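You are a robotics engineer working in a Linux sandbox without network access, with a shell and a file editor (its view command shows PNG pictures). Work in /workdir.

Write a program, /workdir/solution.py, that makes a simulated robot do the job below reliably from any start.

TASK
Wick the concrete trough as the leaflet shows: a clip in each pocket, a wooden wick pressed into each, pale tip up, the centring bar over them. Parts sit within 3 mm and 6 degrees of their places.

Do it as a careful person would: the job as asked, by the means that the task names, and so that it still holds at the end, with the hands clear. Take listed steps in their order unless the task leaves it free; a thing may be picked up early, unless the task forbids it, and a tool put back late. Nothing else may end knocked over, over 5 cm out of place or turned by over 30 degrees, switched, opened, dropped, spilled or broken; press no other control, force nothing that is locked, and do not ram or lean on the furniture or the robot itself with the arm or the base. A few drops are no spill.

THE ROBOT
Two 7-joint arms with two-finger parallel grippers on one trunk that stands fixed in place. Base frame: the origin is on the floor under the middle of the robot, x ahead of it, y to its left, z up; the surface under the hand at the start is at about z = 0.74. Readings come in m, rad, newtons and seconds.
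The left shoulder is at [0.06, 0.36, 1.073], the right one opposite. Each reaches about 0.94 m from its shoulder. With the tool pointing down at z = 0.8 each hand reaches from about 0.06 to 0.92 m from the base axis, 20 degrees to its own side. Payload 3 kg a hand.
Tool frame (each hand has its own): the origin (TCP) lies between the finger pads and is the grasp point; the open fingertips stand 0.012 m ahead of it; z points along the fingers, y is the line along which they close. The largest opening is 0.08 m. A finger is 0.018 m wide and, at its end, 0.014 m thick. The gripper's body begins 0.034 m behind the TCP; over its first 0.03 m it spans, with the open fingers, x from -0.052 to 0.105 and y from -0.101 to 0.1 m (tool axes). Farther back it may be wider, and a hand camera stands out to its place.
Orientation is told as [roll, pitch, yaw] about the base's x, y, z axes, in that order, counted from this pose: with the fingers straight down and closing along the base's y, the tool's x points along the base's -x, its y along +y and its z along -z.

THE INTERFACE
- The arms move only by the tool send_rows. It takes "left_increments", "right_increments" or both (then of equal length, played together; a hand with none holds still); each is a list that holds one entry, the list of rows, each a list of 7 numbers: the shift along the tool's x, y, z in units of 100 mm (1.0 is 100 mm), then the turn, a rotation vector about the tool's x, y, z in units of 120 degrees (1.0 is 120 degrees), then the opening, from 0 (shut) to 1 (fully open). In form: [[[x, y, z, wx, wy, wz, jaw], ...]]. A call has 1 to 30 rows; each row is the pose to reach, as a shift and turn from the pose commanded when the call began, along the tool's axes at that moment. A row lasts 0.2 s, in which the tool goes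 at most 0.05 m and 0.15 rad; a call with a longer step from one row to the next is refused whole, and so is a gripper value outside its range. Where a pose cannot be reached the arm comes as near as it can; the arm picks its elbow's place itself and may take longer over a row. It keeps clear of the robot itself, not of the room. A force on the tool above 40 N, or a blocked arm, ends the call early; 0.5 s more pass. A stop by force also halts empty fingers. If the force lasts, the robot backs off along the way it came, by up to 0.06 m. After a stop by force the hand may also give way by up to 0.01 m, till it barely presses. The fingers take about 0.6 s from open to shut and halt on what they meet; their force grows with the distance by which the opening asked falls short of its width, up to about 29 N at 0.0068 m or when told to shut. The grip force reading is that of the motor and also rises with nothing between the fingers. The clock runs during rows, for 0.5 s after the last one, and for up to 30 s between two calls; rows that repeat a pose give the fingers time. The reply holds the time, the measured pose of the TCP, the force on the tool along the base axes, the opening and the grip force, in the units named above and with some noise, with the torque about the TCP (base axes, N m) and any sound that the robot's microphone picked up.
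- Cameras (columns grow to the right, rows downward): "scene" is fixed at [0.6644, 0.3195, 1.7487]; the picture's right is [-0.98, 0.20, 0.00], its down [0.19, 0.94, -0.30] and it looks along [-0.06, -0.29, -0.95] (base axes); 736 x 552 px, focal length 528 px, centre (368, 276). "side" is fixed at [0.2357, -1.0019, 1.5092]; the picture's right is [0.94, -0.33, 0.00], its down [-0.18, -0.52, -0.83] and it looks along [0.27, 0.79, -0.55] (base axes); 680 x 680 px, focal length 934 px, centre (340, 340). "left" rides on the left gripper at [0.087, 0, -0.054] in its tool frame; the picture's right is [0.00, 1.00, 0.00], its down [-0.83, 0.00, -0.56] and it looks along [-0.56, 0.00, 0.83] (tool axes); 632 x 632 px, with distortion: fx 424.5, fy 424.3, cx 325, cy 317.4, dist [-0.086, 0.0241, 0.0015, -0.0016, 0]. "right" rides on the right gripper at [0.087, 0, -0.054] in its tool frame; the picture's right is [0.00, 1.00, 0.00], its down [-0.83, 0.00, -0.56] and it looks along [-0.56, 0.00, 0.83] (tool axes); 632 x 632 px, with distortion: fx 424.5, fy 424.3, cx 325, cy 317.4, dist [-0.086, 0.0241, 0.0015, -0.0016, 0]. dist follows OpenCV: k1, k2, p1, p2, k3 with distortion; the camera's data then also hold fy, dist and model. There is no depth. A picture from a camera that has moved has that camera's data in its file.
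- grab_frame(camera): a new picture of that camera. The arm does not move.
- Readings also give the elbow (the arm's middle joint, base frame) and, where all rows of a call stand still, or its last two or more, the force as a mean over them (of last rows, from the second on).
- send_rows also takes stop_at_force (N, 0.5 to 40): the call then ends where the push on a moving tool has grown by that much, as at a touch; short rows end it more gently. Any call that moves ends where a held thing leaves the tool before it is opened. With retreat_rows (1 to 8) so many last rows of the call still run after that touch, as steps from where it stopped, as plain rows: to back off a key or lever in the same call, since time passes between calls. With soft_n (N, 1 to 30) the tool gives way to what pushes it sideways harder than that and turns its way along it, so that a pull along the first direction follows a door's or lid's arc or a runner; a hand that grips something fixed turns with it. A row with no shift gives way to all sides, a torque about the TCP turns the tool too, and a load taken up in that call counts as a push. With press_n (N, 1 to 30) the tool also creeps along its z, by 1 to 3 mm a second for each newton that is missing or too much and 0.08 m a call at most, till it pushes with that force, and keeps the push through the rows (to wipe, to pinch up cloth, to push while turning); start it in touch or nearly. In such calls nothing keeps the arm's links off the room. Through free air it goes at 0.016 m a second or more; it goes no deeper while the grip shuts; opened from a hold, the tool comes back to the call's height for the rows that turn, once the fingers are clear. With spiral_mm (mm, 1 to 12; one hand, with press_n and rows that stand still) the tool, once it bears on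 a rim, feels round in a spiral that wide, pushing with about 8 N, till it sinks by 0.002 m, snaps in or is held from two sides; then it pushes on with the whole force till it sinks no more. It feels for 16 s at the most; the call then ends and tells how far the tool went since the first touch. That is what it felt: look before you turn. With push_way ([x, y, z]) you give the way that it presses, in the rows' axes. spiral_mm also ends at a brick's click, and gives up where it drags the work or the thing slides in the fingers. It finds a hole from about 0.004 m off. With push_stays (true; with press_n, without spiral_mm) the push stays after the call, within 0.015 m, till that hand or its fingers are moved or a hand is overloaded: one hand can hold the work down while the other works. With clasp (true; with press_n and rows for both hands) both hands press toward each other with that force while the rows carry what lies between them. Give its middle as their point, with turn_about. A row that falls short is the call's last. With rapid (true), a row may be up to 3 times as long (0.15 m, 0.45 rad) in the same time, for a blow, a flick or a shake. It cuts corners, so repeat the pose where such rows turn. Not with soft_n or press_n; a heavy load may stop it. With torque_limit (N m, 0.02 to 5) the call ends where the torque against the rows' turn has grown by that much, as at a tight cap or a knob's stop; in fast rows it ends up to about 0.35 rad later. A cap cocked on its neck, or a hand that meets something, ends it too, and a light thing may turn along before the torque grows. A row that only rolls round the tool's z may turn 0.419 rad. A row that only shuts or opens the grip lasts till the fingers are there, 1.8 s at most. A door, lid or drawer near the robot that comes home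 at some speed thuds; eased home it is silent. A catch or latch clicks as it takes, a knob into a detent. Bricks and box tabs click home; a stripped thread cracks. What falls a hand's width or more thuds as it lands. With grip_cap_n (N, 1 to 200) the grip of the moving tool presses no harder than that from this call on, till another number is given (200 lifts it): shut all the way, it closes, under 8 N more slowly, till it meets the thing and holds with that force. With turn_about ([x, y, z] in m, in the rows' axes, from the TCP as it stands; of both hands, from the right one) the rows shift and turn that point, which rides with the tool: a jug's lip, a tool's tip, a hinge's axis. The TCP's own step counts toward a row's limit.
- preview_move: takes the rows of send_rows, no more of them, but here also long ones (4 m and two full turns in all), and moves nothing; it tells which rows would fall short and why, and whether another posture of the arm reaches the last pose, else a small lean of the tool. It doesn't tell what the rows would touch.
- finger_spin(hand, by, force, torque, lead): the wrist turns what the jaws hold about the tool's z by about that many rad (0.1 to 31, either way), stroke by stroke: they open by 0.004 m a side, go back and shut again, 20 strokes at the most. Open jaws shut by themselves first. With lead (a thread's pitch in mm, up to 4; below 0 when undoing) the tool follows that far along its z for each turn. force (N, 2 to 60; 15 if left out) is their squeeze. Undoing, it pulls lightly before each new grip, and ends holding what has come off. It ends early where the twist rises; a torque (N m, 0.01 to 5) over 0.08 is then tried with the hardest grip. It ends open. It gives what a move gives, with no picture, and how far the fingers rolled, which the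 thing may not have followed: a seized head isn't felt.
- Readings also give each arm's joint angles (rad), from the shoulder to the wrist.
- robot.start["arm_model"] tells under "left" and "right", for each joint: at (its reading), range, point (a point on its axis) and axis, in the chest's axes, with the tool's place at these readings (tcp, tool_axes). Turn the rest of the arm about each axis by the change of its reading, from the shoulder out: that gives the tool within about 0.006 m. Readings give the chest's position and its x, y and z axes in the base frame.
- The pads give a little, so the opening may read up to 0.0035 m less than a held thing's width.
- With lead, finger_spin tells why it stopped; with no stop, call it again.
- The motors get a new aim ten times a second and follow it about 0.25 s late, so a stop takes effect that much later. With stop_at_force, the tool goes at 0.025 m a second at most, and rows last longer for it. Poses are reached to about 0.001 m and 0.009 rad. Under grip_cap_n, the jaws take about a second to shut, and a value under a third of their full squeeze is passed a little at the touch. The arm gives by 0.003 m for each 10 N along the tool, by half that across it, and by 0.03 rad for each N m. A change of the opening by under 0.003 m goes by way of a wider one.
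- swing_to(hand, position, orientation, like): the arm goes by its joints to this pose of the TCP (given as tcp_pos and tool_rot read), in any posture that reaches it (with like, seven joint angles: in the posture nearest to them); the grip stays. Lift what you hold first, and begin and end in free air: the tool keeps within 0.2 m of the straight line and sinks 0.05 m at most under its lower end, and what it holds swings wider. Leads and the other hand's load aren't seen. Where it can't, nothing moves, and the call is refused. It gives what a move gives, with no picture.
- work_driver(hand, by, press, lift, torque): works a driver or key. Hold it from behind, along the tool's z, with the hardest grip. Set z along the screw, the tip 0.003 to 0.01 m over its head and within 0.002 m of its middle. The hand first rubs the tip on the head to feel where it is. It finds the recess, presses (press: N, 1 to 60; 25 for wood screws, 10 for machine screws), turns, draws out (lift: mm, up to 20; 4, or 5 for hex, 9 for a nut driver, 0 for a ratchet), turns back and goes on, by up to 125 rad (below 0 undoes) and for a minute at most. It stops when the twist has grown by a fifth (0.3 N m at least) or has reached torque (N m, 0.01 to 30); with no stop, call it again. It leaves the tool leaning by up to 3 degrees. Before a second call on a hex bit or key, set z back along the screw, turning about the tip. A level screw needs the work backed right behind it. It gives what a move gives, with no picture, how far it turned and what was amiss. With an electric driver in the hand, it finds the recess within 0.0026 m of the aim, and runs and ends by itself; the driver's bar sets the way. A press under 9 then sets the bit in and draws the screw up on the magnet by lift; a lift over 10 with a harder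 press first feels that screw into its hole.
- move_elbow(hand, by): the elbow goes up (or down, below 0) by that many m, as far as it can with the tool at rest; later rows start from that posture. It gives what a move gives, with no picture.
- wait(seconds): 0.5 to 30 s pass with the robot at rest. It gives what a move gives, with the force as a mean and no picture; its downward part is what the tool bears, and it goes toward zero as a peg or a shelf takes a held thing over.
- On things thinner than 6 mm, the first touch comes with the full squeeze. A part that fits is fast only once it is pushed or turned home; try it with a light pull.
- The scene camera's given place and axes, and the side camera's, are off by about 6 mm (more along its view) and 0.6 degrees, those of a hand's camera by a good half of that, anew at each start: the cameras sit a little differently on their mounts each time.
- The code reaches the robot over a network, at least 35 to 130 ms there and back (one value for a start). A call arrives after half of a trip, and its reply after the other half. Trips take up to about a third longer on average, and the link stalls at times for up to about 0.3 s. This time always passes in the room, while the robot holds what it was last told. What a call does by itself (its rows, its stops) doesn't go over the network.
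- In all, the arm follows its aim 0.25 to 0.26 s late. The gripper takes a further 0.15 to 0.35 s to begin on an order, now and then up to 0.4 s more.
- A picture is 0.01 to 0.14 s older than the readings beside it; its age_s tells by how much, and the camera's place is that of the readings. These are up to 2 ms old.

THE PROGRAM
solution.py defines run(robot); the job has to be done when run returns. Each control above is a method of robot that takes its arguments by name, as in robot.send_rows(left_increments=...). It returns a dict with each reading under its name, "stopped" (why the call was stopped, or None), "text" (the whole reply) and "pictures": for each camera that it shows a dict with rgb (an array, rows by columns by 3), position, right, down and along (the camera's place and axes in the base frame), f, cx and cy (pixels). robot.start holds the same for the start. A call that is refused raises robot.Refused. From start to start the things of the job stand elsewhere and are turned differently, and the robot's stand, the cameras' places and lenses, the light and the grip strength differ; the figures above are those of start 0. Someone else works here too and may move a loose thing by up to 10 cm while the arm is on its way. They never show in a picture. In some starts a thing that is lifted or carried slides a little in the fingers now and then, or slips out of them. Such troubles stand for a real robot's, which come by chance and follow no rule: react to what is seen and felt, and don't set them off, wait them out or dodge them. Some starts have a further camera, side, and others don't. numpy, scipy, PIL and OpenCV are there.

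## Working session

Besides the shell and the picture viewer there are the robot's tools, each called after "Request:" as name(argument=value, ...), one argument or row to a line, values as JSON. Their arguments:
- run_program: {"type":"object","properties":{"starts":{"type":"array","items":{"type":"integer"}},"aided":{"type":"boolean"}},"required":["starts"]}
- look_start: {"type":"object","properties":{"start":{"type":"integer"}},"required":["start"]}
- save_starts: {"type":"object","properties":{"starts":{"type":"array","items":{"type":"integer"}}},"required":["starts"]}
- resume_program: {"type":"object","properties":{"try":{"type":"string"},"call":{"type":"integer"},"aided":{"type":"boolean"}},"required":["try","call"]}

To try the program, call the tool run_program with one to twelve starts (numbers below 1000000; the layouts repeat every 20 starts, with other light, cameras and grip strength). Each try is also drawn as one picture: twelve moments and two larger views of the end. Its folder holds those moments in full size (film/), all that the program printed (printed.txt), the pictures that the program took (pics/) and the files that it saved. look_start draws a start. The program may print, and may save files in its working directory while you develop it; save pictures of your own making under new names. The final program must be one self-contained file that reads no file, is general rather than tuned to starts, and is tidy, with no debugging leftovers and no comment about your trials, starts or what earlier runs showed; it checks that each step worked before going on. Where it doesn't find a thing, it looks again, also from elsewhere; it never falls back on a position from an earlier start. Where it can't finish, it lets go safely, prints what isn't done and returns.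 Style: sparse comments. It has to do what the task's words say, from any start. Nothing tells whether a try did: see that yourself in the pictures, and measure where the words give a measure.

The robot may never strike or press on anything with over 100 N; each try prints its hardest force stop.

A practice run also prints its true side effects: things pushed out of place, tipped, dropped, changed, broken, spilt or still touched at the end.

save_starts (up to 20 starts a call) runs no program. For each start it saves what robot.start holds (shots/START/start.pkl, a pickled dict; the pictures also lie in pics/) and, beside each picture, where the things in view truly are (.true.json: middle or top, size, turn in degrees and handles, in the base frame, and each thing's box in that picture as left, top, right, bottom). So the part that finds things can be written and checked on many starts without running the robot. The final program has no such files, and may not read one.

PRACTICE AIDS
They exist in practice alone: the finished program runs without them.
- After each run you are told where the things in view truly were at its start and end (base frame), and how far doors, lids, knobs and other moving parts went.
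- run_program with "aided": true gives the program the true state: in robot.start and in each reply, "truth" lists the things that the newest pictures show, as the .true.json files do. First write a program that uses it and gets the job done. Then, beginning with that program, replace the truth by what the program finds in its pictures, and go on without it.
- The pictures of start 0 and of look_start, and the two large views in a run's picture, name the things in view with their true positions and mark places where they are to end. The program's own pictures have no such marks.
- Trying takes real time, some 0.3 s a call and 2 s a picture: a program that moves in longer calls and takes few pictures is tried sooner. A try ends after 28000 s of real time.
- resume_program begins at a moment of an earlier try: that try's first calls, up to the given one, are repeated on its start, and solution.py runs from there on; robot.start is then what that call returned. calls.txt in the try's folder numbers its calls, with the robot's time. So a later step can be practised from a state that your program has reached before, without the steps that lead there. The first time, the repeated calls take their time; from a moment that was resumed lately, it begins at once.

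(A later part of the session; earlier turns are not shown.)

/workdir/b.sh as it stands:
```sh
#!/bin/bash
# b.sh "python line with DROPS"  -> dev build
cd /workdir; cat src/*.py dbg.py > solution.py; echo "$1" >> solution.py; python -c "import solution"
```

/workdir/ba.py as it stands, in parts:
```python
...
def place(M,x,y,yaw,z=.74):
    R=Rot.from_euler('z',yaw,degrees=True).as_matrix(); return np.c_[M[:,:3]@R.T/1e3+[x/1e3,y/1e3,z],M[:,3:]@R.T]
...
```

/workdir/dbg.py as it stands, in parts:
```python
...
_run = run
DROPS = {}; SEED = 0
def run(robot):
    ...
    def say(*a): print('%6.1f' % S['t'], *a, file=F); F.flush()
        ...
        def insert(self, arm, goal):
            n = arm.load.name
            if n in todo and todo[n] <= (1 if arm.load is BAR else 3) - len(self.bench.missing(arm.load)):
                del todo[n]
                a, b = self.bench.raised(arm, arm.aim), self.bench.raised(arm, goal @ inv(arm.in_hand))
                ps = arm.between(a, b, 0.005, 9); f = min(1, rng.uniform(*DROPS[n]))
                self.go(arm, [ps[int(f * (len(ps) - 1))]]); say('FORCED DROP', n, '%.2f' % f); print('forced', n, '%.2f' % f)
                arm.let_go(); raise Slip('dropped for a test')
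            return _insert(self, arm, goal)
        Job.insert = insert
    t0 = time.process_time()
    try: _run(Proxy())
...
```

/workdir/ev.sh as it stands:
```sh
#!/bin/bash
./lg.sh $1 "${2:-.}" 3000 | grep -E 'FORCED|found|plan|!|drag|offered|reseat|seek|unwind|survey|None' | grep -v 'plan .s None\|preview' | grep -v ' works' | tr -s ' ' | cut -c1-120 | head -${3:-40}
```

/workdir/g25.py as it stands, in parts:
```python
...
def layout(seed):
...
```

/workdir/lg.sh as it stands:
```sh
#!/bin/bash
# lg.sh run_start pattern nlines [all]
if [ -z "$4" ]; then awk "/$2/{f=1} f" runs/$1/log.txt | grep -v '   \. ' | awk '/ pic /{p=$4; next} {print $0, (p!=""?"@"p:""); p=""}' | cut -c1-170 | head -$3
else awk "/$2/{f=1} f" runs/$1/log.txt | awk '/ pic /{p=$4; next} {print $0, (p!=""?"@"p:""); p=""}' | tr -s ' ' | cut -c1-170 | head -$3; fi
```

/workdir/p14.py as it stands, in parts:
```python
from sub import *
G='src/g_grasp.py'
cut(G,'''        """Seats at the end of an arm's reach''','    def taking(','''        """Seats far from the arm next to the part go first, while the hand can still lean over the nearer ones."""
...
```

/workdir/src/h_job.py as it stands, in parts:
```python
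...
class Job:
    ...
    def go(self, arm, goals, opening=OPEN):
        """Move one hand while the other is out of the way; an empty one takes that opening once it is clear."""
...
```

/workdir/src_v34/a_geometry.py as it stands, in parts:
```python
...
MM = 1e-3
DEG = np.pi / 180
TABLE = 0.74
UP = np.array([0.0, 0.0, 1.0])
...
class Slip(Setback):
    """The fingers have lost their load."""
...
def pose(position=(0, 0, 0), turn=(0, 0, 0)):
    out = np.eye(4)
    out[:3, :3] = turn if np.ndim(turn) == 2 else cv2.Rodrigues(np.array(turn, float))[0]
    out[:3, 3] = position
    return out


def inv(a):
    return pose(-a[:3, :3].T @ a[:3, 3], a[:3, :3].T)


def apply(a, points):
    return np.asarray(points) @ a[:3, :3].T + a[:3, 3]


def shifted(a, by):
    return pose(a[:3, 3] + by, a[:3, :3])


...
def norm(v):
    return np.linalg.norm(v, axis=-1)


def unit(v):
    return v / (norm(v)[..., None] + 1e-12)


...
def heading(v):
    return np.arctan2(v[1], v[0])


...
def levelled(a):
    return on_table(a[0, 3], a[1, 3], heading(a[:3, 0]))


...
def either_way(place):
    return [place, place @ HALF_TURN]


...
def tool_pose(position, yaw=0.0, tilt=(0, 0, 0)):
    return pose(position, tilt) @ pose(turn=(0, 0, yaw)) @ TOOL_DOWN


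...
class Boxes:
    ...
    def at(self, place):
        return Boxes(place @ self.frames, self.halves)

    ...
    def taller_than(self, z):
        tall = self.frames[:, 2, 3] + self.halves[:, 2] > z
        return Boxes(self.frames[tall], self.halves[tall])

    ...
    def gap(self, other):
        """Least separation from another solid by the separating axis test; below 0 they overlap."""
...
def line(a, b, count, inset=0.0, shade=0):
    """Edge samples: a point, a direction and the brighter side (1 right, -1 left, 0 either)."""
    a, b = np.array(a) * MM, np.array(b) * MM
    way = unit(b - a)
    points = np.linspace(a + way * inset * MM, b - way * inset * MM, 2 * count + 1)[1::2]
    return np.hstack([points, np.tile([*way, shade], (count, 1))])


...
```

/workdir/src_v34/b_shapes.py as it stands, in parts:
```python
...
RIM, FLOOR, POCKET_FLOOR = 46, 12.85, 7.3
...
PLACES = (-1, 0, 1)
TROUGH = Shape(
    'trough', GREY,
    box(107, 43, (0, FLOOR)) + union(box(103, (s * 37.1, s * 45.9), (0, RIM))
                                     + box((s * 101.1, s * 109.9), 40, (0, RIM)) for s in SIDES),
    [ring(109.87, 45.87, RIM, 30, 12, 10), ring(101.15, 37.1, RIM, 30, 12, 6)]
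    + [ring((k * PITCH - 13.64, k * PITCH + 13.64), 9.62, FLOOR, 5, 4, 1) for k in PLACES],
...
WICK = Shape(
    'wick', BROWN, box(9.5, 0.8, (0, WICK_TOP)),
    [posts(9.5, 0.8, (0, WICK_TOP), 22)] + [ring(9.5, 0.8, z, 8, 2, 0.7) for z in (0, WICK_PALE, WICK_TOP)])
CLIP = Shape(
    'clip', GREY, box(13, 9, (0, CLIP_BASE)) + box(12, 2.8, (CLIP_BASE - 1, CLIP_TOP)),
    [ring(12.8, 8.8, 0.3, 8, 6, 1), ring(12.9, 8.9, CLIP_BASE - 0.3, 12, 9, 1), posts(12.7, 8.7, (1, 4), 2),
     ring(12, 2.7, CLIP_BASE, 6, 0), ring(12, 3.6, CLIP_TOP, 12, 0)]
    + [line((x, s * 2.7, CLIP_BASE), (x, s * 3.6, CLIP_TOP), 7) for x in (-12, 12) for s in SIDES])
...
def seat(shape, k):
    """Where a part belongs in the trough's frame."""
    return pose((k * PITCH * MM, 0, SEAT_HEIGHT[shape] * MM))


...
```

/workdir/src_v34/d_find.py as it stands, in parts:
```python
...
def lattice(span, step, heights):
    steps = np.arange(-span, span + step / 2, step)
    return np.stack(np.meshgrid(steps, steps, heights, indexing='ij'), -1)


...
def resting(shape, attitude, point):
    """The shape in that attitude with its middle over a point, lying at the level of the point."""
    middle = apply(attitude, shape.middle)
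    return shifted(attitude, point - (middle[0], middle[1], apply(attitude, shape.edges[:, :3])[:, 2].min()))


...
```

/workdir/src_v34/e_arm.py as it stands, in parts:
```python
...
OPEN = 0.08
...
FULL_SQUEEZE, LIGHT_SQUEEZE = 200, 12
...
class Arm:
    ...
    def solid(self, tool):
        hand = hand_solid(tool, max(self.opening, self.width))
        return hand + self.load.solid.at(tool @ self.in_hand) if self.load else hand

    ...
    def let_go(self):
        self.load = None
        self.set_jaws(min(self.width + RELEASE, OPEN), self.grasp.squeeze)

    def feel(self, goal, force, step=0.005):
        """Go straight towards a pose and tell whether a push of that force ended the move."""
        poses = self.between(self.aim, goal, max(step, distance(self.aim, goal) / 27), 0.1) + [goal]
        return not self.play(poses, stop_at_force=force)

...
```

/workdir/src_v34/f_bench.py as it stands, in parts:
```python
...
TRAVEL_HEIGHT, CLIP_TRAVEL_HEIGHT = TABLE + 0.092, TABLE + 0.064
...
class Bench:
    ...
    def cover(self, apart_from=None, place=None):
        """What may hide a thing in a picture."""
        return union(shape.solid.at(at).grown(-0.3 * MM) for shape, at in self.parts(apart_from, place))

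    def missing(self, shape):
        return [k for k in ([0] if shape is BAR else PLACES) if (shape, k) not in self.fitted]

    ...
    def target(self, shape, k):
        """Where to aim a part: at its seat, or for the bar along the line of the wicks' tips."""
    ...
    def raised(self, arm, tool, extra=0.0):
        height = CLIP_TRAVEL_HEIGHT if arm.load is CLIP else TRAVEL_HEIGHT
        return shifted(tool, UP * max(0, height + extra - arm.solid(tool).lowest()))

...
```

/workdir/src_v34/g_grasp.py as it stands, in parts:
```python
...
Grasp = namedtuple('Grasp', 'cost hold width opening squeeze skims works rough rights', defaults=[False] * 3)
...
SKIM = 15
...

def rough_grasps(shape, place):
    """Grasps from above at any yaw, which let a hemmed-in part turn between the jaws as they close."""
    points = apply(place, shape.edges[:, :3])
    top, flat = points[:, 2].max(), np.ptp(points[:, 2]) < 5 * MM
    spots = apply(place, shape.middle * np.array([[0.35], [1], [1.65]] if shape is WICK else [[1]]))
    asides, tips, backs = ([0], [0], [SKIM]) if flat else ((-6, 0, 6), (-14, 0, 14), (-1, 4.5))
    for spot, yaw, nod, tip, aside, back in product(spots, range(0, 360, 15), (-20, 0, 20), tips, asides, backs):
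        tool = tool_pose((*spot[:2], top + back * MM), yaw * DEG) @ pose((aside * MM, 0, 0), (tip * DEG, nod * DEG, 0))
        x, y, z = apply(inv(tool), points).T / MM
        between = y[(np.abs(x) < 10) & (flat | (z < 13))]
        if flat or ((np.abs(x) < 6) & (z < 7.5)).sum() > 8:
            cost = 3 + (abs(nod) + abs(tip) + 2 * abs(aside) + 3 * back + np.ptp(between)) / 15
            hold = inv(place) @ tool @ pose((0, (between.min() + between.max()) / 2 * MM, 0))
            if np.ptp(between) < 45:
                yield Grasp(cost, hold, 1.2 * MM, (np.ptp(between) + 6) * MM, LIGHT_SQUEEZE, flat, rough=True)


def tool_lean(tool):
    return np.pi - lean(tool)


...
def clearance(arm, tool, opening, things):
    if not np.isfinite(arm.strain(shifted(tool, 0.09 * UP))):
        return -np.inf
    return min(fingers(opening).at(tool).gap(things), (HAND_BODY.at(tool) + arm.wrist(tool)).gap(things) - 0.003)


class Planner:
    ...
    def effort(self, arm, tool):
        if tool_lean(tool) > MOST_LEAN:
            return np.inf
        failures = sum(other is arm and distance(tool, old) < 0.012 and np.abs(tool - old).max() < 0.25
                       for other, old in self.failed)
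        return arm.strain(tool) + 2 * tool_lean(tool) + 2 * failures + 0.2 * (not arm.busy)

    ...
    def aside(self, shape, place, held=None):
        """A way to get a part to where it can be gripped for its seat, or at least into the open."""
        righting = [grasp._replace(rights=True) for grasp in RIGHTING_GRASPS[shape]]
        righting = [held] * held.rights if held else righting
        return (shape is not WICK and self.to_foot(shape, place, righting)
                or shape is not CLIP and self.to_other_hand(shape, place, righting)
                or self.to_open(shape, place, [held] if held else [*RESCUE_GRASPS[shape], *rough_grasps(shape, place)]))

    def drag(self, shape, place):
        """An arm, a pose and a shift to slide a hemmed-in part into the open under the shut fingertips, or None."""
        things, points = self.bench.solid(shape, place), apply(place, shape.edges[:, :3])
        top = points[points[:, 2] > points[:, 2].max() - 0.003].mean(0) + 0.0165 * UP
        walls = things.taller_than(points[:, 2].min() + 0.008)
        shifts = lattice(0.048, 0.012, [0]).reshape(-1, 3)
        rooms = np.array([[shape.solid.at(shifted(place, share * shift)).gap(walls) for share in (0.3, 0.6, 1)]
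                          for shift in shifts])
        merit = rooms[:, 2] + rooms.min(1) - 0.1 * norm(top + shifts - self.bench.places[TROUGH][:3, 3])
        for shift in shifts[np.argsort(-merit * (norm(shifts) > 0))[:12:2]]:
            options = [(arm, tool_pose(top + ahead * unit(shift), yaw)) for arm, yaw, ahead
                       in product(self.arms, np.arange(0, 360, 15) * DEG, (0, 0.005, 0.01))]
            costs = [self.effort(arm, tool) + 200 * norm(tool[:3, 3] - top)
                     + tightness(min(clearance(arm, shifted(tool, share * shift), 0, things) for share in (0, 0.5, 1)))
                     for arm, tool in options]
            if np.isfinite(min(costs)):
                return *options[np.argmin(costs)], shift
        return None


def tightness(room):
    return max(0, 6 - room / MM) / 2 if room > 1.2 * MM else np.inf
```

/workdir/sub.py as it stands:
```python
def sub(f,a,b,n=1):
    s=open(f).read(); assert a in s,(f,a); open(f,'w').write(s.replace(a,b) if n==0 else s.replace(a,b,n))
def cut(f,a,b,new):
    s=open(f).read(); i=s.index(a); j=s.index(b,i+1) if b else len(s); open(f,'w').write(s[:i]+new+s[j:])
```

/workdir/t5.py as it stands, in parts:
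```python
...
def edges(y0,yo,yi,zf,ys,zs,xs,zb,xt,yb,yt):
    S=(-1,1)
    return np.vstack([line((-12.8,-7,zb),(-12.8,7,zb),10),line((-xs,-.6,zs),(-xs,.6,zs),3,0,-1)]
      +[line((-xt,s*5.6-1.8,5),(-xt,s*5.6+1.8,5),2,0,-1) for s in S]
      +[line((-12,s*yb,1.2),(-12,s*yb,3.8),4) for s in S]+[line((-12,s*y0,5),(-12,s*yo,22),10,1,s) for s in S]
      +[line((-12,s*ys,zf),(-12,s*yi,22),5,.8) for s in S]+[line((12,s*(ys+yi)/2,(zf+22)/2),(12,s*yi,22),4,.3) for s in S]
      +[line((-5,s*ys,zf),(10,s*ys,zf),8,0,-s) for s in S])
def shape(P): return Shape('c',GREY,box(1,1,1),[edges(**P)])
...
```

```bash
cd /workdir && cat src/*.py > solution.py; for s in 61 69; do n=$(grep -n '! .*stopped' runs/036_start$s/log.txt | sed -n 1p | cut -d: -f1); sed -n "$((n-6)),$((n+5))p" runs/036_start$s/log.txt | tr -s ' ' | cut -c1-150; echo; done; ./ev.sh 036_start69 "stopped" 16; echo; ./ev.sh 036_start61 FORCED 30
```

```text
 174.7 > insert left 
 178.2 #134 . l 13 [638.1 469.7 827. ] w0.0 e-0.3,1.2,0.9 q0.2 
 178.2 ! Slip('the clip slipped out of the fingers')
 178.2 > fetch clip
 178.2 > search clip 
 179.0 #135 . l 3 [637.8 469.8 827.3] w0.0 e-0.6,1.3,-16.3 q0.2 STOP the held thing left the 
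 179.0 ! Setback('the left arm was stopped')
 179.0 > fetch clip
 179.0 > search clip 
 180.2 #136 . l 3 [638.1 469.9 843.9] w0.0 e0.3,0.1,0.2 q0.2 
 182.3 #137 . l 3 [638.1 469.9 843.9] w79.6 e0.3,0.1,0.2 q0.2 grip=200 
 184.9 #139 . l 9 [638.1 471.7 908.5] w79.6 e1.3,-0.4,1.0 q0.1 

 181.2 > insert left 
 184.7 #138 . l 14 [570.5 113.6 822.7] w0.0 e-3.1,1.0,-1.7 q0.6 
 184.7 ! Slip('the clip slipped out of the fingers')
 184.7 > fetch clip
 184.7 > search clip 
 185.7 #139 . l 3 [571.4 112.8 833.9] w0.0 e-2.2,0.2,-9.4 q0.6 STOP the held thing left the 
 185.7 ! Setback('the left arm was stopped')
 185.7 > fetch clip
 185.7 > search clip 
 186.8 #140 . l 3 [570.7 113.3 843.5] w0.0 e-0.7,0.5,0.2 q0.6 
 188.5 #141 . l 3 [570.7 113.4 843.5] w79.8 e-0.7,0.6,0.2 q0.6 grip=200 
 191.0 #143 . l 9 [571. 117.1 906.5] w79.8 e-0.3,0.9,-0.7 q0.6 

 185.7 ! Setback('the left arm was stopped') 
 196.6 found clip [573.13 113.43 760.32] tilt 112 like 0.58 sup 0.60 19s [ 0.87 0.57 -0.32 108. ] @37
 196.6 plan 2s left w5/17 [-1.48 15.37 2.5 ] lean 24>24 tilt 112 [357.21 110.17 754.55] 
 234.7 plan 0s left w5/17 [ 2.55 -14.93 2.5 ] lean 12>12 tilt 97 [349.49 122.96 752.52] 
 268.0 found clip [360.4 121.22 746.59] tilt 111 like 0.58 sup 0.70 23s [ -0.4 0.78 0.41 109. ] @43
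 298.3 plan 2s right w25/38 [0. 8.76 1.63] lean 1>1 tilt 111 [350.11 242.76 754.34] 
 317.4 plan 0s right w25/38 [ 0. -8.13 2.42] lean 1>1 tilt 111 [350.1 242.66 754.36] 
 322.0 ! Slip('the clip slipped out of the fingers') 
 337.3 found clip [361.48 121.95 746.21] tilt 111 like 0.57 sup 0.77 19s [ -0.48 0.05 0.79 109. ] @48
 364.0 plan 2s right w25/38 [0. 8.76 1.63] lean 1>1 tilt 111 [354.87 248.93 754.31] 
 382.6 plan 0s right w25/38 [ 0. -7.66 2.47] lean 1>1 tilt 111 [354.78 248.86 754.19] 
 389.0 ! Slip('the clip slipped out of the fingers') 
 405.9 found clip [357.63 118.35 746.24] tilt 111 like 0.50 sup 0.81 19s [ -0.63 0.65 0.76 109. ] @53
 434.1 found clip [357.56 118.77 746.29] tilt 110 like 0.57 sup 0.82 18s [ -0.56 0.23 0.71 109. ] @56
 434.1 plan 0s left w25/38 [ 0. 11.93 7. ] lean 50>30 tilt 30 [ 480. -234.5 747.14] 
 470.4 plan 0s left w25/38 [ 0. -12.89 7.3 ] lean 50>30 tilt 30 [363.89 243.89 747.14] 

 419.7 FORCED DROP wick 1.00 
 421.3 ! Slip('dropped for a test') 
 433.8 found wick [600.35 141.75 782.14] tilt 64 like 0.69 sup 0.58 6s [-0.35 -0.75 -0.14 64. ] @71
 460.7 plan 6s right w1/34 [-5.45 5.74 53.56] lean 0>0 tilt 64 [389.52 76.74 743.78] 
 487.5 plan 0s right w1/34 [ 6.58 -5.72 53.36] lean 1>1 tilt 64 [429.4 -3.39 743.8 ] 
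 496.7 ! Slip('the wick slipped out of the fingers') 
 513.6 found wick [628.65 121.23 754.06] tilt 89 like 0.65 sup 0.75 4s [ 0.35 -1.23 -0.06 90. ] @76
 528.8 found wick [628.9 121.34 753.97] tilt 88 like 0.66 sup 0.81 4s [ 0.1 -1.34 0.03 90. ] @79
 528.8 > drag wick 
 568.9 found wick [629.04 121.14 753.02] tilt 89 like 0.53 sup 0.68 5s [-0.04 -1.14 0.98 90. ] @82
 568.9 > drag wick 
 568.9 ! Setback('the fingers cannot get at the wick') 
 600.3 found wick [628.83 121.12 753.47] tilt 89 like 0.57 sup 0.82 4s [ 0.17 -1.12 0.53 90. ] @85
 600.3 > drag wick 
 642.9 found wick [628.75 121.05 753.93] tilt 90 like 0.57 sup 0.67 4s [ 0.25 -0.05 0.07 90. ] @88
 642.9 > drag wick 
 686.6 found wick [628.38 112.45 754.16] tilt 90 like 0.62 sup 0.68 4s [-0.38 -0.45 -0.16 90. ] @91
 686.6 > drag wick 
 726.7 found wick [628.44 112.58 754.2 ] tilt 90 like 0.64 sup 0.74 4s [-0.44 -0.58 -0.2 90. ] @94
 726.7 > drag wick 
 767.4 found wick [628.46 112.9 754.11] tilt 89 like 0.61 sup 0.74 5s [-0.46 -0.9 -0.11 90. ] @97
 767.4 > drag wick 
 811.5 found wick [628.56 112.94 753.85] tilt 90 like 0.61 sup 0.64 5s [-0.56 0.06 0.15 90. ] @100
 811.5 > drag wick 
 853.1 found wick [628.39 113.13 754.28] tilt 90 like 0.62 sup 0.73 5s [-0.39 -0.13 -0.28 90. ] @103
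 853.1 > drag wick 
 893.8 found wick [628.48 113.19 754.39] tilt 89 like 0.63 sup 0.72 5s [-0.48 -0.19 -0.39 90. ] @106
 893.8 > drag wick 
 935.4 found wick [628.66 113.51 753.9 ] tilt 89 like 0.61 sup 0.70 4s [-0.66 -0.51 0.1 90. ] @109
 935.4 > drag wick 
```

```bash
cd /workdir && cat > g37.py <<'EOF'
from g25 import *
def flat_case(seed):
    j,clips=layout(seed); b=j.bench; rng=np.random.default_rng(seed+999); b.loose=[]
    for k in PLACES: b.fitted[CLIP,k]=seat(CLIP,k)
    n=seed%3; T=b.places[TROUGH]
    order=sorted(PLACES,key=lambda k:-norm(b.target(WICK,k)[:3,3]-j.arms[0].shoulder)) if rng.random()<0.5 else list(rng.permutation(PLACES))
    for k in order[:n]: b.fitted[WICK,k]=seat(WICK,k)
    b.stock=set(PLACES[:2-n]); walls=b.cover().taller_than(TABLE+0.014)
    while 1:
        x,y,yaw=rng.uniform(-95,95),rng.uniform(-30,30),rng.uniform(0,360)
        p=T@resting(WICK,pose(turn=(0,0,yaw*DEG))@pose(turn=(np.pi/2,0,0)),np.array([x,y,FLOOR])*MM)
        if WICK.solid.at(p).gap(walls)>0.0003: return j,p,(n,sorted(map(int,order[:n])),round(x),round(y),round((yaw+90)%180))
if __name__=='__main__':
  for seed in eval(sys.argv[1]):
    j,p,info=flat_case(seed); t=time.process_time(); plan=j.planner.aside(WICK,p)
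    print(seed,info,'NONE' if not plan else 'rough%.0f'%(plan.grasp.opening/MM) if plan.grasp.rough else 'hand' if plan.goal[2,3]>TRAVEL_HEIGHT else 'open','%.0fs'%(time.process_time()-t),flush=True)
EOF
export OMP_NUM_THREADS=1 OPENBLAS_NUM_THREADS=1; python g37.py "range(0,30)" > o0.txt & python g37.py "range(30,60)" > o1.txt; wait; cat o0.txt o1.txt | awk '{print $(NF-1)}' | sed 's/[0-9]//g' | sort | uniq -c; cat o0.txt o1.txt | grep NONE | tr '\n' ';'
```

```text
     55 NONE
      1 hand
      1 open
      3 rough
0 (0, [], 39, -22, 10) NONE 4s;1 (1, [1], -59, -13, 1) NONE 3s;2 (2, [-1, 1], 62, -24, 174) NONE 3s;3 (0, [], -66, -15, 3) NONE 3s;4 (1, [1], 31, 0, 106) NONE 3s;5 (2, [-1, 0], -17, 12, 15) NONE 4s;7 (1, [-1], 39, -3, 86) NONE 4s;8 (2, [0, 1], 10, 24, 177) NONE 4s;9 (0, [], -30, 23, 176) NONE 2s;10 (1, [1], 85, 3, 79) NONE 3s;11 (2, [0, 1], 29, 1, 90) NONE 3s;12 (0, [], 39, 17, 2) NONE 3s;13 (1, [1], 5, -15, 19) NONE 3s;14 (2, [-1, 1], 2, 25, 2) NONE 3s;15 (0, [], 41, -17, 179) NONE 4s;16 (1, [1], 17, -19, 14) NONE 4s;17 (2, [-1, 0], 15, 12, 172) NONE 4s;19 (1, [-1], -54, -24, 175) NONE 3s;20 (2, [0, 1], 24, 0, 112) NONE 4s;21 (0, [], -55, 19, 4) NONE 3s;22 (1, [1], 37, -19, 176) NONE 3s;23 (2, [-1, 0], -23, -22, 0) NONE 2s;24 (0, [], -60, 26, 2) NONE 3s;25 (1, [1], -35, -19, 169) NONE 3s;26 (2, [-1, 0], -1, 15, 170) NONE 2s;27 (0, [], 46, 22, 170) NONE 2s;28 (1, [1], -42, 22, 171) NONE 2s;29 (2, [0, 1], -46, 20, 174) NONE 3s;31 (1, [1], -21, -21, 2) NONE 3s;32 (2, [0, 1], 46, 14, 7) NONE 4s;34 (1, [0], -26, 5, 39) NONE 3s;35 (2, [0, 1], -29, -3, 136) NONE 3s;36 (0, [], -46, -21, 3) NONE 3s;37 (1, [-1], -33, -18, 177) NONE 2s;38 (2, [0, 1], -15, -17, 172) NONE 3s;39 (0, [], 9, 16, 163) NONE 3s;40 (1, [0], 10, 16, 162) NONE 3s;41 (2, [-1, 1], 43, 15, 176)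 NONE 3s;42 (0, [], 35, -5, 134) NONE 3s;43 (1, [1], 46, 19, 11) NONE 3s;44 (2, [-1, 0], -46, -17, 0) NONE 4s;45 (0, [], -45, -15, 10) NONE 3s;46 (1, [1], 68, -15, 1) NONE 2s;47 (2, [0, 1], -63, 23, 175) NONE 3s;48 (0, [], 13, -26, 180) NONE 3s;49 (1, [-1], -39, -3, 97) NONE 3s;50 (2, [-1, 1], 9, 17, 173) NONE 4s;51 (0, [], 40, 19, 9) NONE 3s;52 (1, [0], -58, -19, 168) NONE 3s;53 (2, [0, 1], -38, -22, 1) NONE 2s;55 (1, [-1], -16, 21, 11) NONE 2s;56 (2, [-1, 1], 59, 23, 2) NONE 3s;57 (0, [], 21, -23, 4) NONE 3s;58 (1, [1], -14, 16, 6) NONE 3s;59 (2, [0, 1], -33, 3, 72) NONE 4s;
```

```bash
cd /workdir && for f in runs/0[123]*/log.txt; do awk -v f=${f:5:12} '/FORCED DROP wick|wick slipped/{w=1; why=($0~/FORCED/)?$NF:"slip"} w&&/found wick \[/{s=$0; gsub(/[\[\]]/," ",s); split(s,a," "); printf "%s:%s z%.0f t%d | ", f, why, a[6], a[8]; w=0}' $f; done | sed 's/_start/:/g; s/\/l*//g'; echo; grep -c "> drag wick" runs/*/log.txt | grep -v ':0'
```

```text
015:0:0.66 z740 t90 | 015:3:0.54 z750 t90 | 015:6:0.49 z755 t91 | 015:8:0.47 z741 t90 | 018:0:0.57 z741 t90 | 018:8:0.42 z741 t90 | 022:22:0.85 z787 t0 | 022:24:1.00 z788 t0 | 022:27:0.66 z740 t90 | 022:32:1.00 z781 t63 | 022:33:1.00 z787 t0 | 022:35:0.94 z770 t116 | 023:25:0.85 z778 t42 | 023:29:0.92 z769 t108 | 023:31:0.82 z742 t91 | 023:36:0.86 z753 t89 | 023:36:slip z740 t90 | 023:37:0.83 z784 t20 | 023:38:0.82 z743 t91 | 023:38:slip z742 t90 | 023:39:0.89 z752 t90 | 026:131:slip z742 t89 | 027:151:slip z749 t90 | 028:40:slip z741 t91 | 029:41:0.70 z761 t90 | 029:44:0.70 z765 t44 | 029:46:0.87 z762 t90 | 029:49:0.79 z784 t20 | 029:53:0.45 z767 t90 | 029:54:0.90 z740 t91 | 029:54:slip z740 t90 | 029:56:0.77 z741 t89 | 035:60:0.70 z786 t22 | 035:62:0.37 z741 t91 | 035:64:0.26 z757 t62 | 035:65:0.58 z776 t52 | 035:65:slip z750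 t91 | 035:67:0.78 z772 t14 | 035:72:0.19 z759 t57 | 035:73:0.26 z740 t90 | 035:76:0.31 z741 t91 | 036:61:1.00 z782 t64 | 036:61:slip z754 t89 | 036:63:0.87 z785 t3 | 036:66:0.99 z783 t64 | 036:68:1.00 z767 t112 | 036:69:0.76 z785 t8 | 036:70:0.77 z785 t7 | 036:74:0.86 z742 t89 | 036:77:0.81 z786 t13 | 
runs/015_start6/log.txt:12
runs/023_start39/log.txt:9
runs/029_start46/log.txt:10
runs/036_start61/log.txt:16
```

```bash
cd /workdir && cp -r src src_v36 && python - <<'EOF'
from sub import *
f='src/g_grasp.py'
cut(f,'def rough_grasps(','def tool_lean','''def rough_grasp(place, tool, between, cost, skims):
    """A grasp at about that pose, centred on what lies between the jaws, given in mm along their line."""
    hold = inv(place) @ tool @ pose((0, (between.min() + between.max()) / 2 * MM, 0))
    opening = min((np.ptp(between) + 6) * MM, OPEN)
    return Grasp(3 + (cost + np.ptp(between)) / 15, hold, 1.2 * MM, opening, LIGHT_SQUEEZE, skims, rough=True)


def rough_grasps(shape, place):
    """Grasps from above at any yaw, which let a hemmed-in part turn between the jaws as they close."""
    points = apply(place, shape.edges[:, :3])
    if np.ptp(points[:, 2]) < 5 * MM:
        yield from skimming_grasps(place)
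        return
    spots = apply(place, shape.middle * np.array([[0.35], [1], [1.65]] if shape is WICK else [[1]]))
    ways = product(spots, range(0, 360, 15), (-20, 0, 20), (-14, 0, 14), (-6, 0, 6), (-1, 4.5))
    for spot, yaw, nod, tip, aside, back in ways:
        tool = tool_pose((*spot[:2], points[:, 2].max() + back * MM), yaw * DEG)
        tool = tool @ pose((aside * MM, 0, 0), (tip * DEG, nod * DEG, 0))
        x, y, z = apply(inv(tool), points).T / MM
        between = y[(np.abs(x) < 10) & (z < 13)]
        if ((np.abs(x) < 6) & (z < 7.5)).sum() > 8 and np.ptp(between) < 45:
            yield rough_grasp(place, tool, between, abs(nod) + abs(tip) + 2 * abs(aside) + 3 * back, False)


def skimming_grasps(place):
    """Grasps by the edges or the ends of a wick that lies flat, with the fingertips on the ground beside it."""
    points, above = apply(place, WICK.edges[:, :3]), apply(place, WICK.middle) + (SKIM + 1) * MM * UP
    for yaw, swerve, nod, aside in product(range(0, 360, 90), range(-32, 33, 8), range(-16, 17, 8), range(-30, 31, 3)):
        tool = tool_pose(above, heading(place[:3, 2]) + (yaw + swerve) * DEG)
        tool = tool @ pose((aside * MM, 0, 0), (0, nod * DEG, 0))
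        x, y, _ = apply(inv(tool), points).T / MM
        pinched = y[np.abs(x + 6 * np.sign(nod)) < (2.5 if nod else 6)]
        if len(pinched) and np.ptp(pinched) > (60 if yaw % 180 else 17):
            yield rough_grasp(place, tool, y[np.abs(x) < 10], 2 * abs(nod) + abs(swerve) + abs(aside), True)


''')
sub(f,'''        shifts = lattice(0.048, 0.012, [0]).reshape(-1, 3)
''','''        trough = self.bench.places[TROUGH]
        shifts = lattice(0.048, 0.012, [0]).reshape(-1, 3) @ levelled(trough)[:3, :3].T
''')
sub(f,"self.bench.places[TROUGH][:3, 3])\n        for shift","trough[:3, 3])\n        for shift")
EOF
python - <<'EOF'
from sub import *
cut('g37.py',"if __name__",None,'''if __name__=='__main__':
  for seed in eval(sys.argv[1]):
    j,p,info=flat_case(seed); t=time.process_time(); out=[]
    for _ in range(3):
        plan=j.planner.aside(WICK,p)
        if plan: out.append('rough%.0f/%.0f'%(plan.grasp.opening/MM,tool_lean(p@plan.grasp.hold)/DEG) if plan.grasp.rough else 'hand' if plan.goal[2,3]>TRAVEL_HEIGHT else 'open'); break
        d=j.planner.drag(WICK,p)
        if not d: out.append('NODRAG'); break
        out.append('d%.0f,%.0f'%tuple((d[2]@j.bench.places[TROUGH][:3,:3])[:2]/MM)); walls=j.bench.cover().taller_than(TABLE+0.014)
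        for k in range(20):
            if WICK.solid.at(shifted(p,d[2]/20)).gap(walls)>0: p=shifted(p,d[2]/20)
    else: out.append('LOOP')
    print(seed,str(info[1:]).replace(' ',''),*out,'%.0fs'%(time.process_time()-t),flush=True)
''')
EOF
export OMP_NUM_THREADS=1 OPENBLAS_NUM_THREADS=1; timeout 570 python g37.py "range(0,24)" > o0.txt & timeout 570 python g37.py "range(30,54)" > o1.txt; wait; cat o0.txt o1.txt | awk '{print $(NF-1)}' | sed 's/[0-9]//g' | sort | uniq -c; cat o0.txt o1.txt | tr '\n' ';'
```

```text
      2 LOOP
     22 NODRAG
      6 open
     18 rough/
0 ([],39,-22,10) d-36,-0 rough74/0 25s;1 ([1],-59,-13,1) NODRAG 16s;2 ([-1,1],62,-24,174) NODRAG 15s;3 ([],-66,-15,3) d48,-0 open 14s;4 ([1],31,0,106) rough31/8 8s;5 ([-1,0],-17,12,15) NODRAG 17s;6 ([],32,-4,134) rough25/0 6s;7 ([-1],39,-3,86) rough25/0 10s;8 ([0,1],10,24,177) NODRAG 17s;9 ([],-30,23,176) rough72/0 7s;10 ([1],85,3,79) NODRAG 14s;11 ([0,1],29,1,90) rough25/8 11s;12 ([],39,17,2) d-48,-0 open 14s;13 ([1],5,-15,19) d-12,-0 d-48,-0 d-48,-0 LOOP 39s;14 ([-1,1],2,25,2) NODRAG 10s;15 ([],41,-17,179) d-48,-0 open 16s;16 ([1],17,-19,14) rough75/16 10s;17 ([-1,0],15,12,172) rough74/16 11s;18 ([],-35,3,57) rough39/0 8s;19 ([-1],-54,-24,175) NODRAG 14s;20 ([0,1],24,0,112) rough34/16 11s;21 ([],-55,19,4) d48,-0 open 19s;22 ([1],37,-19,176) NODRAG 14s;23 ([-1,0],-23,-22,0) rough72/8 9s;30 ([],-28,4,50) rough39/0 8s;31 ([1],-21,-21,2) NODRAG 15s;32 ([0,1],46,14,7) NODRAG 12s;33 ([],17,-16,177) open 7s;34 ([0],-26,5,39) NODRAG 13s;35 ([0,1],-29,-3,136) NODRAG 9s;36 ([],-46,-21,3) d48,-0 open 15s;37 ([-1],-33,-18,177) NODRAG 14s;38 ([0,1],-15,-17,172) rough74/16 8s;39 ([],9,16,163) rough75/0 9s;40 ([0],10,16,162) NODRAG 15s;41 ([-1,1],43,15,176) NODRAG 8s;42 ([],35,-5,134) rough25/0 8s;43 ([1],46,19,11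) NODRAG 8s;44 ([-1,0],-46,-17,0) NODRAG 15s;45 ([],-45,-15,10) d-0,-0 d-0,-0 d-0,-0 LOOP 21s;46 ([1],68,-15,1) NODRAG 8s;47 ([0,1],-63,23,175) NODRAG 11s;48 ([],13,-26,180) rough72/0 9s;49 ([-1],-39,-3,97) rough25/16 8s;50 ([-1,1],9,17,173) NODRAG 12s;51 ([],40,19,9) d-48,-0 rough74/0 19s;52 ([0],-58,-19,168) NODRAG 16s;53 ([0,1],-38,-22,1) NODRAG 14s;
```

```bash
cd /workdir && python - <<'EOF'
from sub import *
f='src/g_grasp.py'
cut(f,'    def drag(self','def tightness','''    def drag(self, shape, place):
        """An arm, a pose and a shift to slide a hemmed-in part into the open under the shut fingertips, or None."""
        things, points = self.bench.solid(shape, place), apply(place, shape.edges[:, :3])
        top = points[points[:, 2] > points[:, 2].max() - 0.003].mean(0) + 0.0165 * UP
        walls, trough = things.taller_than(points[:, 2].min() + 0.008), levelled(self.bench.places[TROUGH])
        shifts = np.array([trough[:3, :3] @ v for v in lattice(0.048, 0.012, [0]).reshape(-1, 3) if norm(v) > MM])
        rooms = np.array([[shape.solid.at(shifted(place, share * shift)).gap(walls) for share in (0.3, 0.6, 1)]
                          for shift in shifts])
        merit = rooms[:, 2] + rooms.min(1) - 0.1 * norm(top + shifts - trough[:3, 3])
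        ways = [*product(range(0, 360, 15), [0], [0]), *product(range(0, 360, 90), (-16, -8, 8, 16), range(-10, 11, 2))]
        for shift in shifts[np.argsort(-merit)[:12:2]]:
            options = [(arm, tool_pose(top + ahead * unit(shift), heading(trough[:3, 0]) + yaw * DEG)
                        @ pose((aside * MM, 0, 0), (0, nod * DEG, 0)))
                       for arm, (yaw, nod, aside), ahead in product(self.arms, ways, (0, 0.005, 0.01))]
            for arm, tool in sorted(options, key=lambda way: self.effort(*way) + 200 * norm(way[1][:3, 3] - top)):
                if all(clearance(arm, shifted(tool, share * shift), 0, things) > 1.5 * MM for share in (0, 1, 0.5)):
                    return arm, tool, shift
        return None


''')
EOF
export OMP_NUM_THREADS=1 OPENBLAS_NUM_THREADS=1; timeout 570 python g37.py "[1,2,5,8,10,13,14,19,22,31,32,34]" > o0.txt & timeout 570 python g37.py "[35,37,40,41,43,44,45,46,47,50,52,53]" > o1.txt; wait; cat o0.txt o1.txt | tr '\n' ';'
```

```text
1 ([1],-59,-13,1) d36,-0 d36,-0 d-24,-0 LOOP 45s;2 ([-1,1],62,-24,174) d-48,-0 d-12,-0 d12,-0 LOOP 29s;5 ([-1,0],-17,12,15) NODRAG 21s;8 ([0,1],10,24,177) d-12,-0 d12,-0 d-12,-0 LOOP 33s;10 ([1],85,3,79) NODRAG 18s;13 ([1],5,-15,19) d12,-0 d-12,-0 d12,-0 LOOP 29s;14 ([-1,1],2,25,2) d-12,-0 d12,-0 d-12,-0 LOOP 27s;19 ([-1],-54,-24,175) d48,-0 rough73/16 19s;22 ([1],37,-19,176) d-36,-0 rough72/16 21s;31 ([1],-21,-21,2) d12,-0 d12,-0 rough73/16 28s;32 ([0,1],46,14,7) d-48,-0 d-48,-0 d-48,-0 LOOP 40s;34 ([0],-26,5,39) d-12,-12 d12,-0 d12,-0 LOOP 37s;35 ([0,1],-29,-3,136) NODRAG 15s;37 ([-1],-33,-18,177) d24,-0 rough73/16 17s;40 ([0],10,16,162) d-12,-0 d12,-0 d-12,-0 LOOP 26s;41 ([-1,1],43,15,176) d-36,-0 d-12,-0 d12,-0 LOOP 23s;43 ([1],46,19,11) d-48,-0 rough74/8 17s;44 ([-1,0],-46,-17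,0) d48,-0 rough72/8 22s;45 ([],-45,-15,10) d-12,-0 d12,-0 d-12,-0 LOOP 16s;46 ([1],68,-15,1) d-48,-0 rough72/16 12s;47 ([0,1],-63,23,175) d48,-0 d24,-0 d-12,-0 LOOP 21s;50 ([-1,1],9,17,173) d-12,-0 rough74/16 20s;52 ([0],-58,-19,168) d48,-0 d48,-0 d48,-0 LOOP 31s;53 ([0,1],-38,-22,1) d36,-0 d12,-0 d-12,-0 LOOP 25s;
```

```bash
cd /workdir && python - <<'EOF'
from sub import *
f='dbg.py'
sub(f,"DROPS = {}; SEED = 0","DROPS = {}; SEED = 0; FLAT = False")
sub(f,'''                del todo[n]
''','''                del todo[n]
                if FLAT and arm.load is WICK:
                    T = self.bench.places[TROUGH]; s = rng.choice([-1, 1]); x = rng.uniform(-40, 40) - 33 * s; y = 20 * rng.choice([-1, 1])
                    g = T @ pose(np.array([x, y, FLOOR + 2]) * MM, (0, s * 18 * DEG, 0)) @ pose(turn=(0, 0, np.pi / 2))
                    tool = min((w @ inv(arm.in_hand) for w in either_way(g)), key=arm.strain)
                    self.go(arm, [self.bench.raised(arm, tool)]); arm.feel(tool, 3); say('FORCED DROP flat', x + 33 * s, y, self.bench.missing(WICK)); print('forced flat')
                    self.trail = [tool[:3, 3]]; arm.let_go(); arm.feel(shifted(arm.aim, 0.04 * UP), 10); raise Slip('dropped for a test')
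''')
EOF
./b.sh "DROPS = {'wick': (0.75, 1.1)}; SEED = 14; FLAT = True"; awk 'length>120' src/*.py
```

```text
(no output)
```

Request:
run_program(
  starts=[80,82,84,87,95,99],
  aided=true,
)

```text
start 80: the program ran to its end; ended at 1592 s after 788 calls; force stops 0; side effects: none; picture: runs/037_start80/film.png
truly, at the start (base frame, m): concrete trough middle [0.652, 0.044, 0.763], turned 83.0 degrees; wick clip middle [0.687, 0.4, 0.751], turned 28.0 degrees; wick clip middle [0.67, 0.263, 0.751], turned 58.0 degrees; wick clip middle [0.755, 0.143, 0.751], turned 106.0 degrees; centring bar middle [0.487, -0.25, 0.748], turned -131.0 degrees; wooden wick middle [0.698, -0.217, 0.781], turned -87.0 degrees; wooden wick middle [0.7, -0.267, 0.781], turned -87.0 degrees; wooden wick middle [0.703, -0.317, 0.781], turned -87.0 degrees; wick block middle [0.702, -0.267, 0.753], turned -87.0 degrees
truly, at the end (base frame, m): concrete trough middle [0.652, 0.045, 0.763], turned 83.0 degrees; wick clip middle [0.652, 0.045, 0.758], turned -97.0 degrees; wick clip middle [0.66, 0.106, 0.758], turned 83.0 degrees; wick clip middle [0.644, -0.017, 0.758], turned 83.0 degrees; centring bar middle [0.653, 0.045, 0.785], turned -97.0 degrees; wooden wick middle [0.66, 0.106, 0.786], turned -97.0 degrees; wooden wick middle [0.652, 0.045, 0.786], turned -97.0 degrees; wooden wick middle [0.644, -0.017, 0.786], turned 83.0 degrees
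forced flat
Setback: dropped for a test.
Setback: the wick slipped out of the fingers.
Setback: the fingers cannot get at the wick.
Setback: the wick slipped out of the fingers.
Setback: the fingers cannot get at the wick.
Setback: the wick slipped out of the fingers.
The trough is wicked.
cpu 423 s, 155 pictures, 449 MB

start 82: the program ran to its end; ended at 758 s after 489 calls; force stops 0; side effects: none; picture: runs/037_start82/film.png
truly, at the start (base frame, m): concrete trough middle [0.59, -0.001, 0.763], turned -3.0 degrees; wick clip middle [0.763, -0.005, 0.751], turned -141.0 degrees; wick clip middle [0.495, 0.273, 0.751], turned 52.0 degrees; wick clip middle [0.683, 0.216, 0.751], turned -138.0 degrees; centring bar middle [0.586, -0.2, 0.748], turned 124.0 degrees; wooden wick middle [0.785, -0.163, 0.781], turned -108.0 degrees; wooden wick middle [0.77, -0.211, 0.781], turned -108.0 degrees; wooden wick middle [0.754, -0.258, 0.781], turned -108.0 degrees; wick block middle [0.771, -0.211, 0.753], turned -108.0 degrees
truly, at the end (base frame, m): concrete trough middle [0.59, -0.001, 0.763], turned -3.0 degrees; wick clip middle [0.652, -0.005, 0.758], turned 177.0 degrees; wick clip middle [0.528, 0.003, 0.758], turned 177.0 degrees; wick clip middle [0.59, -0.001, 0.758], turned -3.0 degrees; centring bar middle [0.589, -0.001, 0.785], turned -4.0 degrees; wooden wick middle [0.528, 0.003, 0.786], turned 177.0 degrees; wooden wick middle [0.652, -0.005, 0.786], turned 177.0 degrees; wooden wick middle [0.59, -0.001, 0.786], turned 177.0 degrees
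forced flat
Setback: dropped for a test.
The trough is wicked.
cpu 89 s, 103 pictures, 383 MB

start 84: the program ran to its end; ended at 722 s after 471 calls; force stops 0; side effects: none; picture: runs/037_start84/film.png
truly, at the start (base frame, m): concrete trough middle [0.516, 0.078, 0.763], turned 172.0 degrees; wick clip middle [0.691, 0.189, 0.751], turned 177.0 degrees; wick clip middle [0.535, 0.367, 0.751], turned -110.0 degrees; wick clip middle [0.625, 0.286, 0.751], turned 116.0 degrees; centring bar middle [0.549, -0.175, 0.748], turned -103.0 degrees; wooden wick middle [0.65, -0.093, 0.781], turned -94.0 degrees; wooden wick middle [0.647, -0.143, 0.781], turned -94.0 degrees; wooden wick middle [0.644, -0.193, 0.781], turned -94.0 degrees; wick block middle [0.648, -0.143, 0.753], turned -94.0 degrees; leaflet middle [0.841, 0.003, 0.873], turned -94.0 degrees; wooden lid middle [0.888, 0.52, 0.819], turned -96.0 degrees
truly, at the end (base frame, m): concrete trough middle [0.513, 0.078, 0.763], turned 172.0 degrees; wick clip middle [0.575, 0.07, 0.758], turned 173.0 degrees; wick clip middle [0.451, 0.086, 0.758], turned -7.0 degrees; wick clip middle [0.513, 0.077, 0.758], turned 172.0 degrees; centring bar middle [0.514, 0.077, 0.785], turned -8.0 degrees; wooden wick middle [0.575, 0.07, 0.786], turned -7.0 degrees; wooden wick middle [0.451, 0.086, 0.786], turned -8.0 degrees; wooden wick middle [0.513, 0.077, 0.786], turned -7.0 degrees
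forced flat
Setback: dropped for a test.
Setback: the wick slipped out of the fingers.
The trough is wicked.
cpu 91 s, 102 pictures, 379 MB

start 87: the program ran to its end; ended at 725 s after 481 calls; force stops 0; side effects: none; picture: runs/037_start87/film.png
truly, at the start (base frame, m): concrete trough middle [0.425, 0.017, 0.763], turned -99.0 degrees; wick clip middle [0.657, 0.059, 0.751], turned 135.0 degrees; wick clip middle [0.487, 0.198, 0.751], turned 114.0 degrees; wick clip middle [0.659, 0.13, 0.751], turned -141.0 degrees; centring bar middle [0.525, -0.31, 0.748], turned -64.0 degrees; wooden wick middle [0.652, -0.231, 0.781], turned -97.0 degrees; wooden wick middle [0.646, -0.281, 0.781], turned -97.0 degrees; wooden wick middle [0.64, -0.331, 0.781], turned -97.0 degrees; wick block middle [0.647, -0.281, 0.753], turned -97.0 degrees; leaflet middle [0.831, -0.015, 0.873], turned -84.0 degrees
truly, at the end (base frame, m): concrete trough middle [0.425, 0.017, 0.763], turned -99.0 degrees; wick clip middle [0.425, 0.018, 0.758], turned 81.0 degrees; wick clip middle [0.435, 0.079, 0.758], turned 81.0 degrees; wick clip middle [0.416, -0.044, 0.758], turned -99.0 degrees; centring bar middle [0.424, 0.017, 0.785], turned -99.0 degrees; wooden wick middle [0.416, -0.044, 0.786], turned -99.0 degrees; wooden wick middle [0.425, 0.018, 0.786], turned -99.0 degrees; wooden wick middle [0.434, 0.079, 0.786], turned -99.0 degrees
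Setback: the clip is not where it was.
forced flat
Setback: dropped for a test.
The trough is wicked.
cpu 87 s, 105 pictures, 385 MB

start 95: the program ran to its end; ended at 743 s after 479 calls; force stops 0; side effects: none; picture: runs/037_start95/film.png
truly, at the start (base frame, m): concrete trough middle [0.544, 0.079, 0.763], turned -151.0 degrees; wick clip middle [0.561, -0.111, 0.751], turned 79.0 degrees; wick clip middle [0.667, 0.221, 0.751], turned -122.0 degrees; wick clip middle [0.699, 0.159, 0.751], turned -11.0 degrees; centring bar middle [0.419, -0.187, 0.748], turned -172.0 degrees; wooden wick middle [0.683, -0.176, 0.781], turned -70.0 degrees; wooden wick middle [0.7, -0.223, 0.781], turned -70.0 degrees; wooden wick middle [0.717, -0.27, 0.781], turned -70.0 degrees; wick block middle [0.701, -0.222, 0.753], turned -70.0 degrees; leaflet middle [0.871, 0.042, 0.873], turned -90.0 degrees; wooden lid middle [0.888, 0.47, 0.819], turned -96.0 degrees; candle middle [0.888, 0.47, 0.78], turned -96.0 degrees; sealed wax carton middle [0.888, -0.45, 0.81], turned -96.0 degrees
truly, at the end (base frame, m): concrete trough middle [0.541, 0.08, 0.763], turned -152.0 degrees; wick clip middle [0.595, 0.109, 0.758], turned 27.0 degrees; wick clip middle [0.541, 0.08, 0.758], turned -152.0 degrees; wick clip middle [0.486, 0.051, 0.758], turned -152.0 degrees; centring bar middle [0.54, 0.08, 0.785], turned -153.0 degrees; wooden wick middle [0.595, 0.109, 0.786], turned 27.0 degrees; wooden wick middle [0.541, 0.08, 0.786], turned -152.0 degrees; wooden wick middle [0.486, 0.051, 0.786], turned -152.0 degrees
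forced flat
Setback: dropped for a test.
The trough is wicked.
cpu 96 s, 108 pictures, 378 MB

start 99: the program ran to its end; ended at 793 s after 487 calls; force stops 0; side effects: none; picture: runs/037_start99/film.png
truly, at the start (base frame, m): concrete trough middle [0.609, 0.072, 0.763], turned 152.0 degrees; wick clip middle [0.778, 0.061, 0.751], turned 21.0 degrees; wick clip middle [0.71, 0.261, 0.751], turned 47.0 degrees; wick clip middle [0.587, 0.272, 0.751], turned -155.0 degrees; centring bar middle [0.431, -0.22, 0.748], turned -44.0 degrees; wooden wick middle [0.665, -0.214, 0.781], turned -101.0 degrees; wooden wick middle [0.655, -0.264, 0.781], turned -101.0 degrees; wooden wick middle [0.646, -0.313, 0.781], turned -101.0 degrees; wick block middle [0.656, -0.264, 0.753], turned -101.0 degrees; wooden lid middle [0.938, 0.42, 0.819], turned -96.0 degrees; candle middle [0.938, 0.42, 0.78], turned -96.0 degrees
truly, at the end (base frame, m): concrete trough middle [0.608, 0.072, 0.763], turned 152.0 degrees; wick clip middle [0.552, 0.101, 0.758], turned -28.0 degrees; wick clip middle [0.663, 0.043, 0.758], turned 152.0 degrees; wick clip middle [0.607, 0.072, 0.758], turned 152.0 degrees; centring bar middle [0.608, 0.071, 0.785], turned -28.0 degrees; wooden wick middle [0.552, 0.101, 0.786], turned -28.0 degrees; wooden wick middle [0.607, 0.072, 0.786], turned 153.0 degrees; wooden wick middle [0.663, 0.043, 0.786], turned -27.0 degrees
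Setback: the clip is not where it was.
forced flat
Setback: dropped for a test.
The trough is wicked.
cpu 112 s, 108 pictures, 375 MB
```

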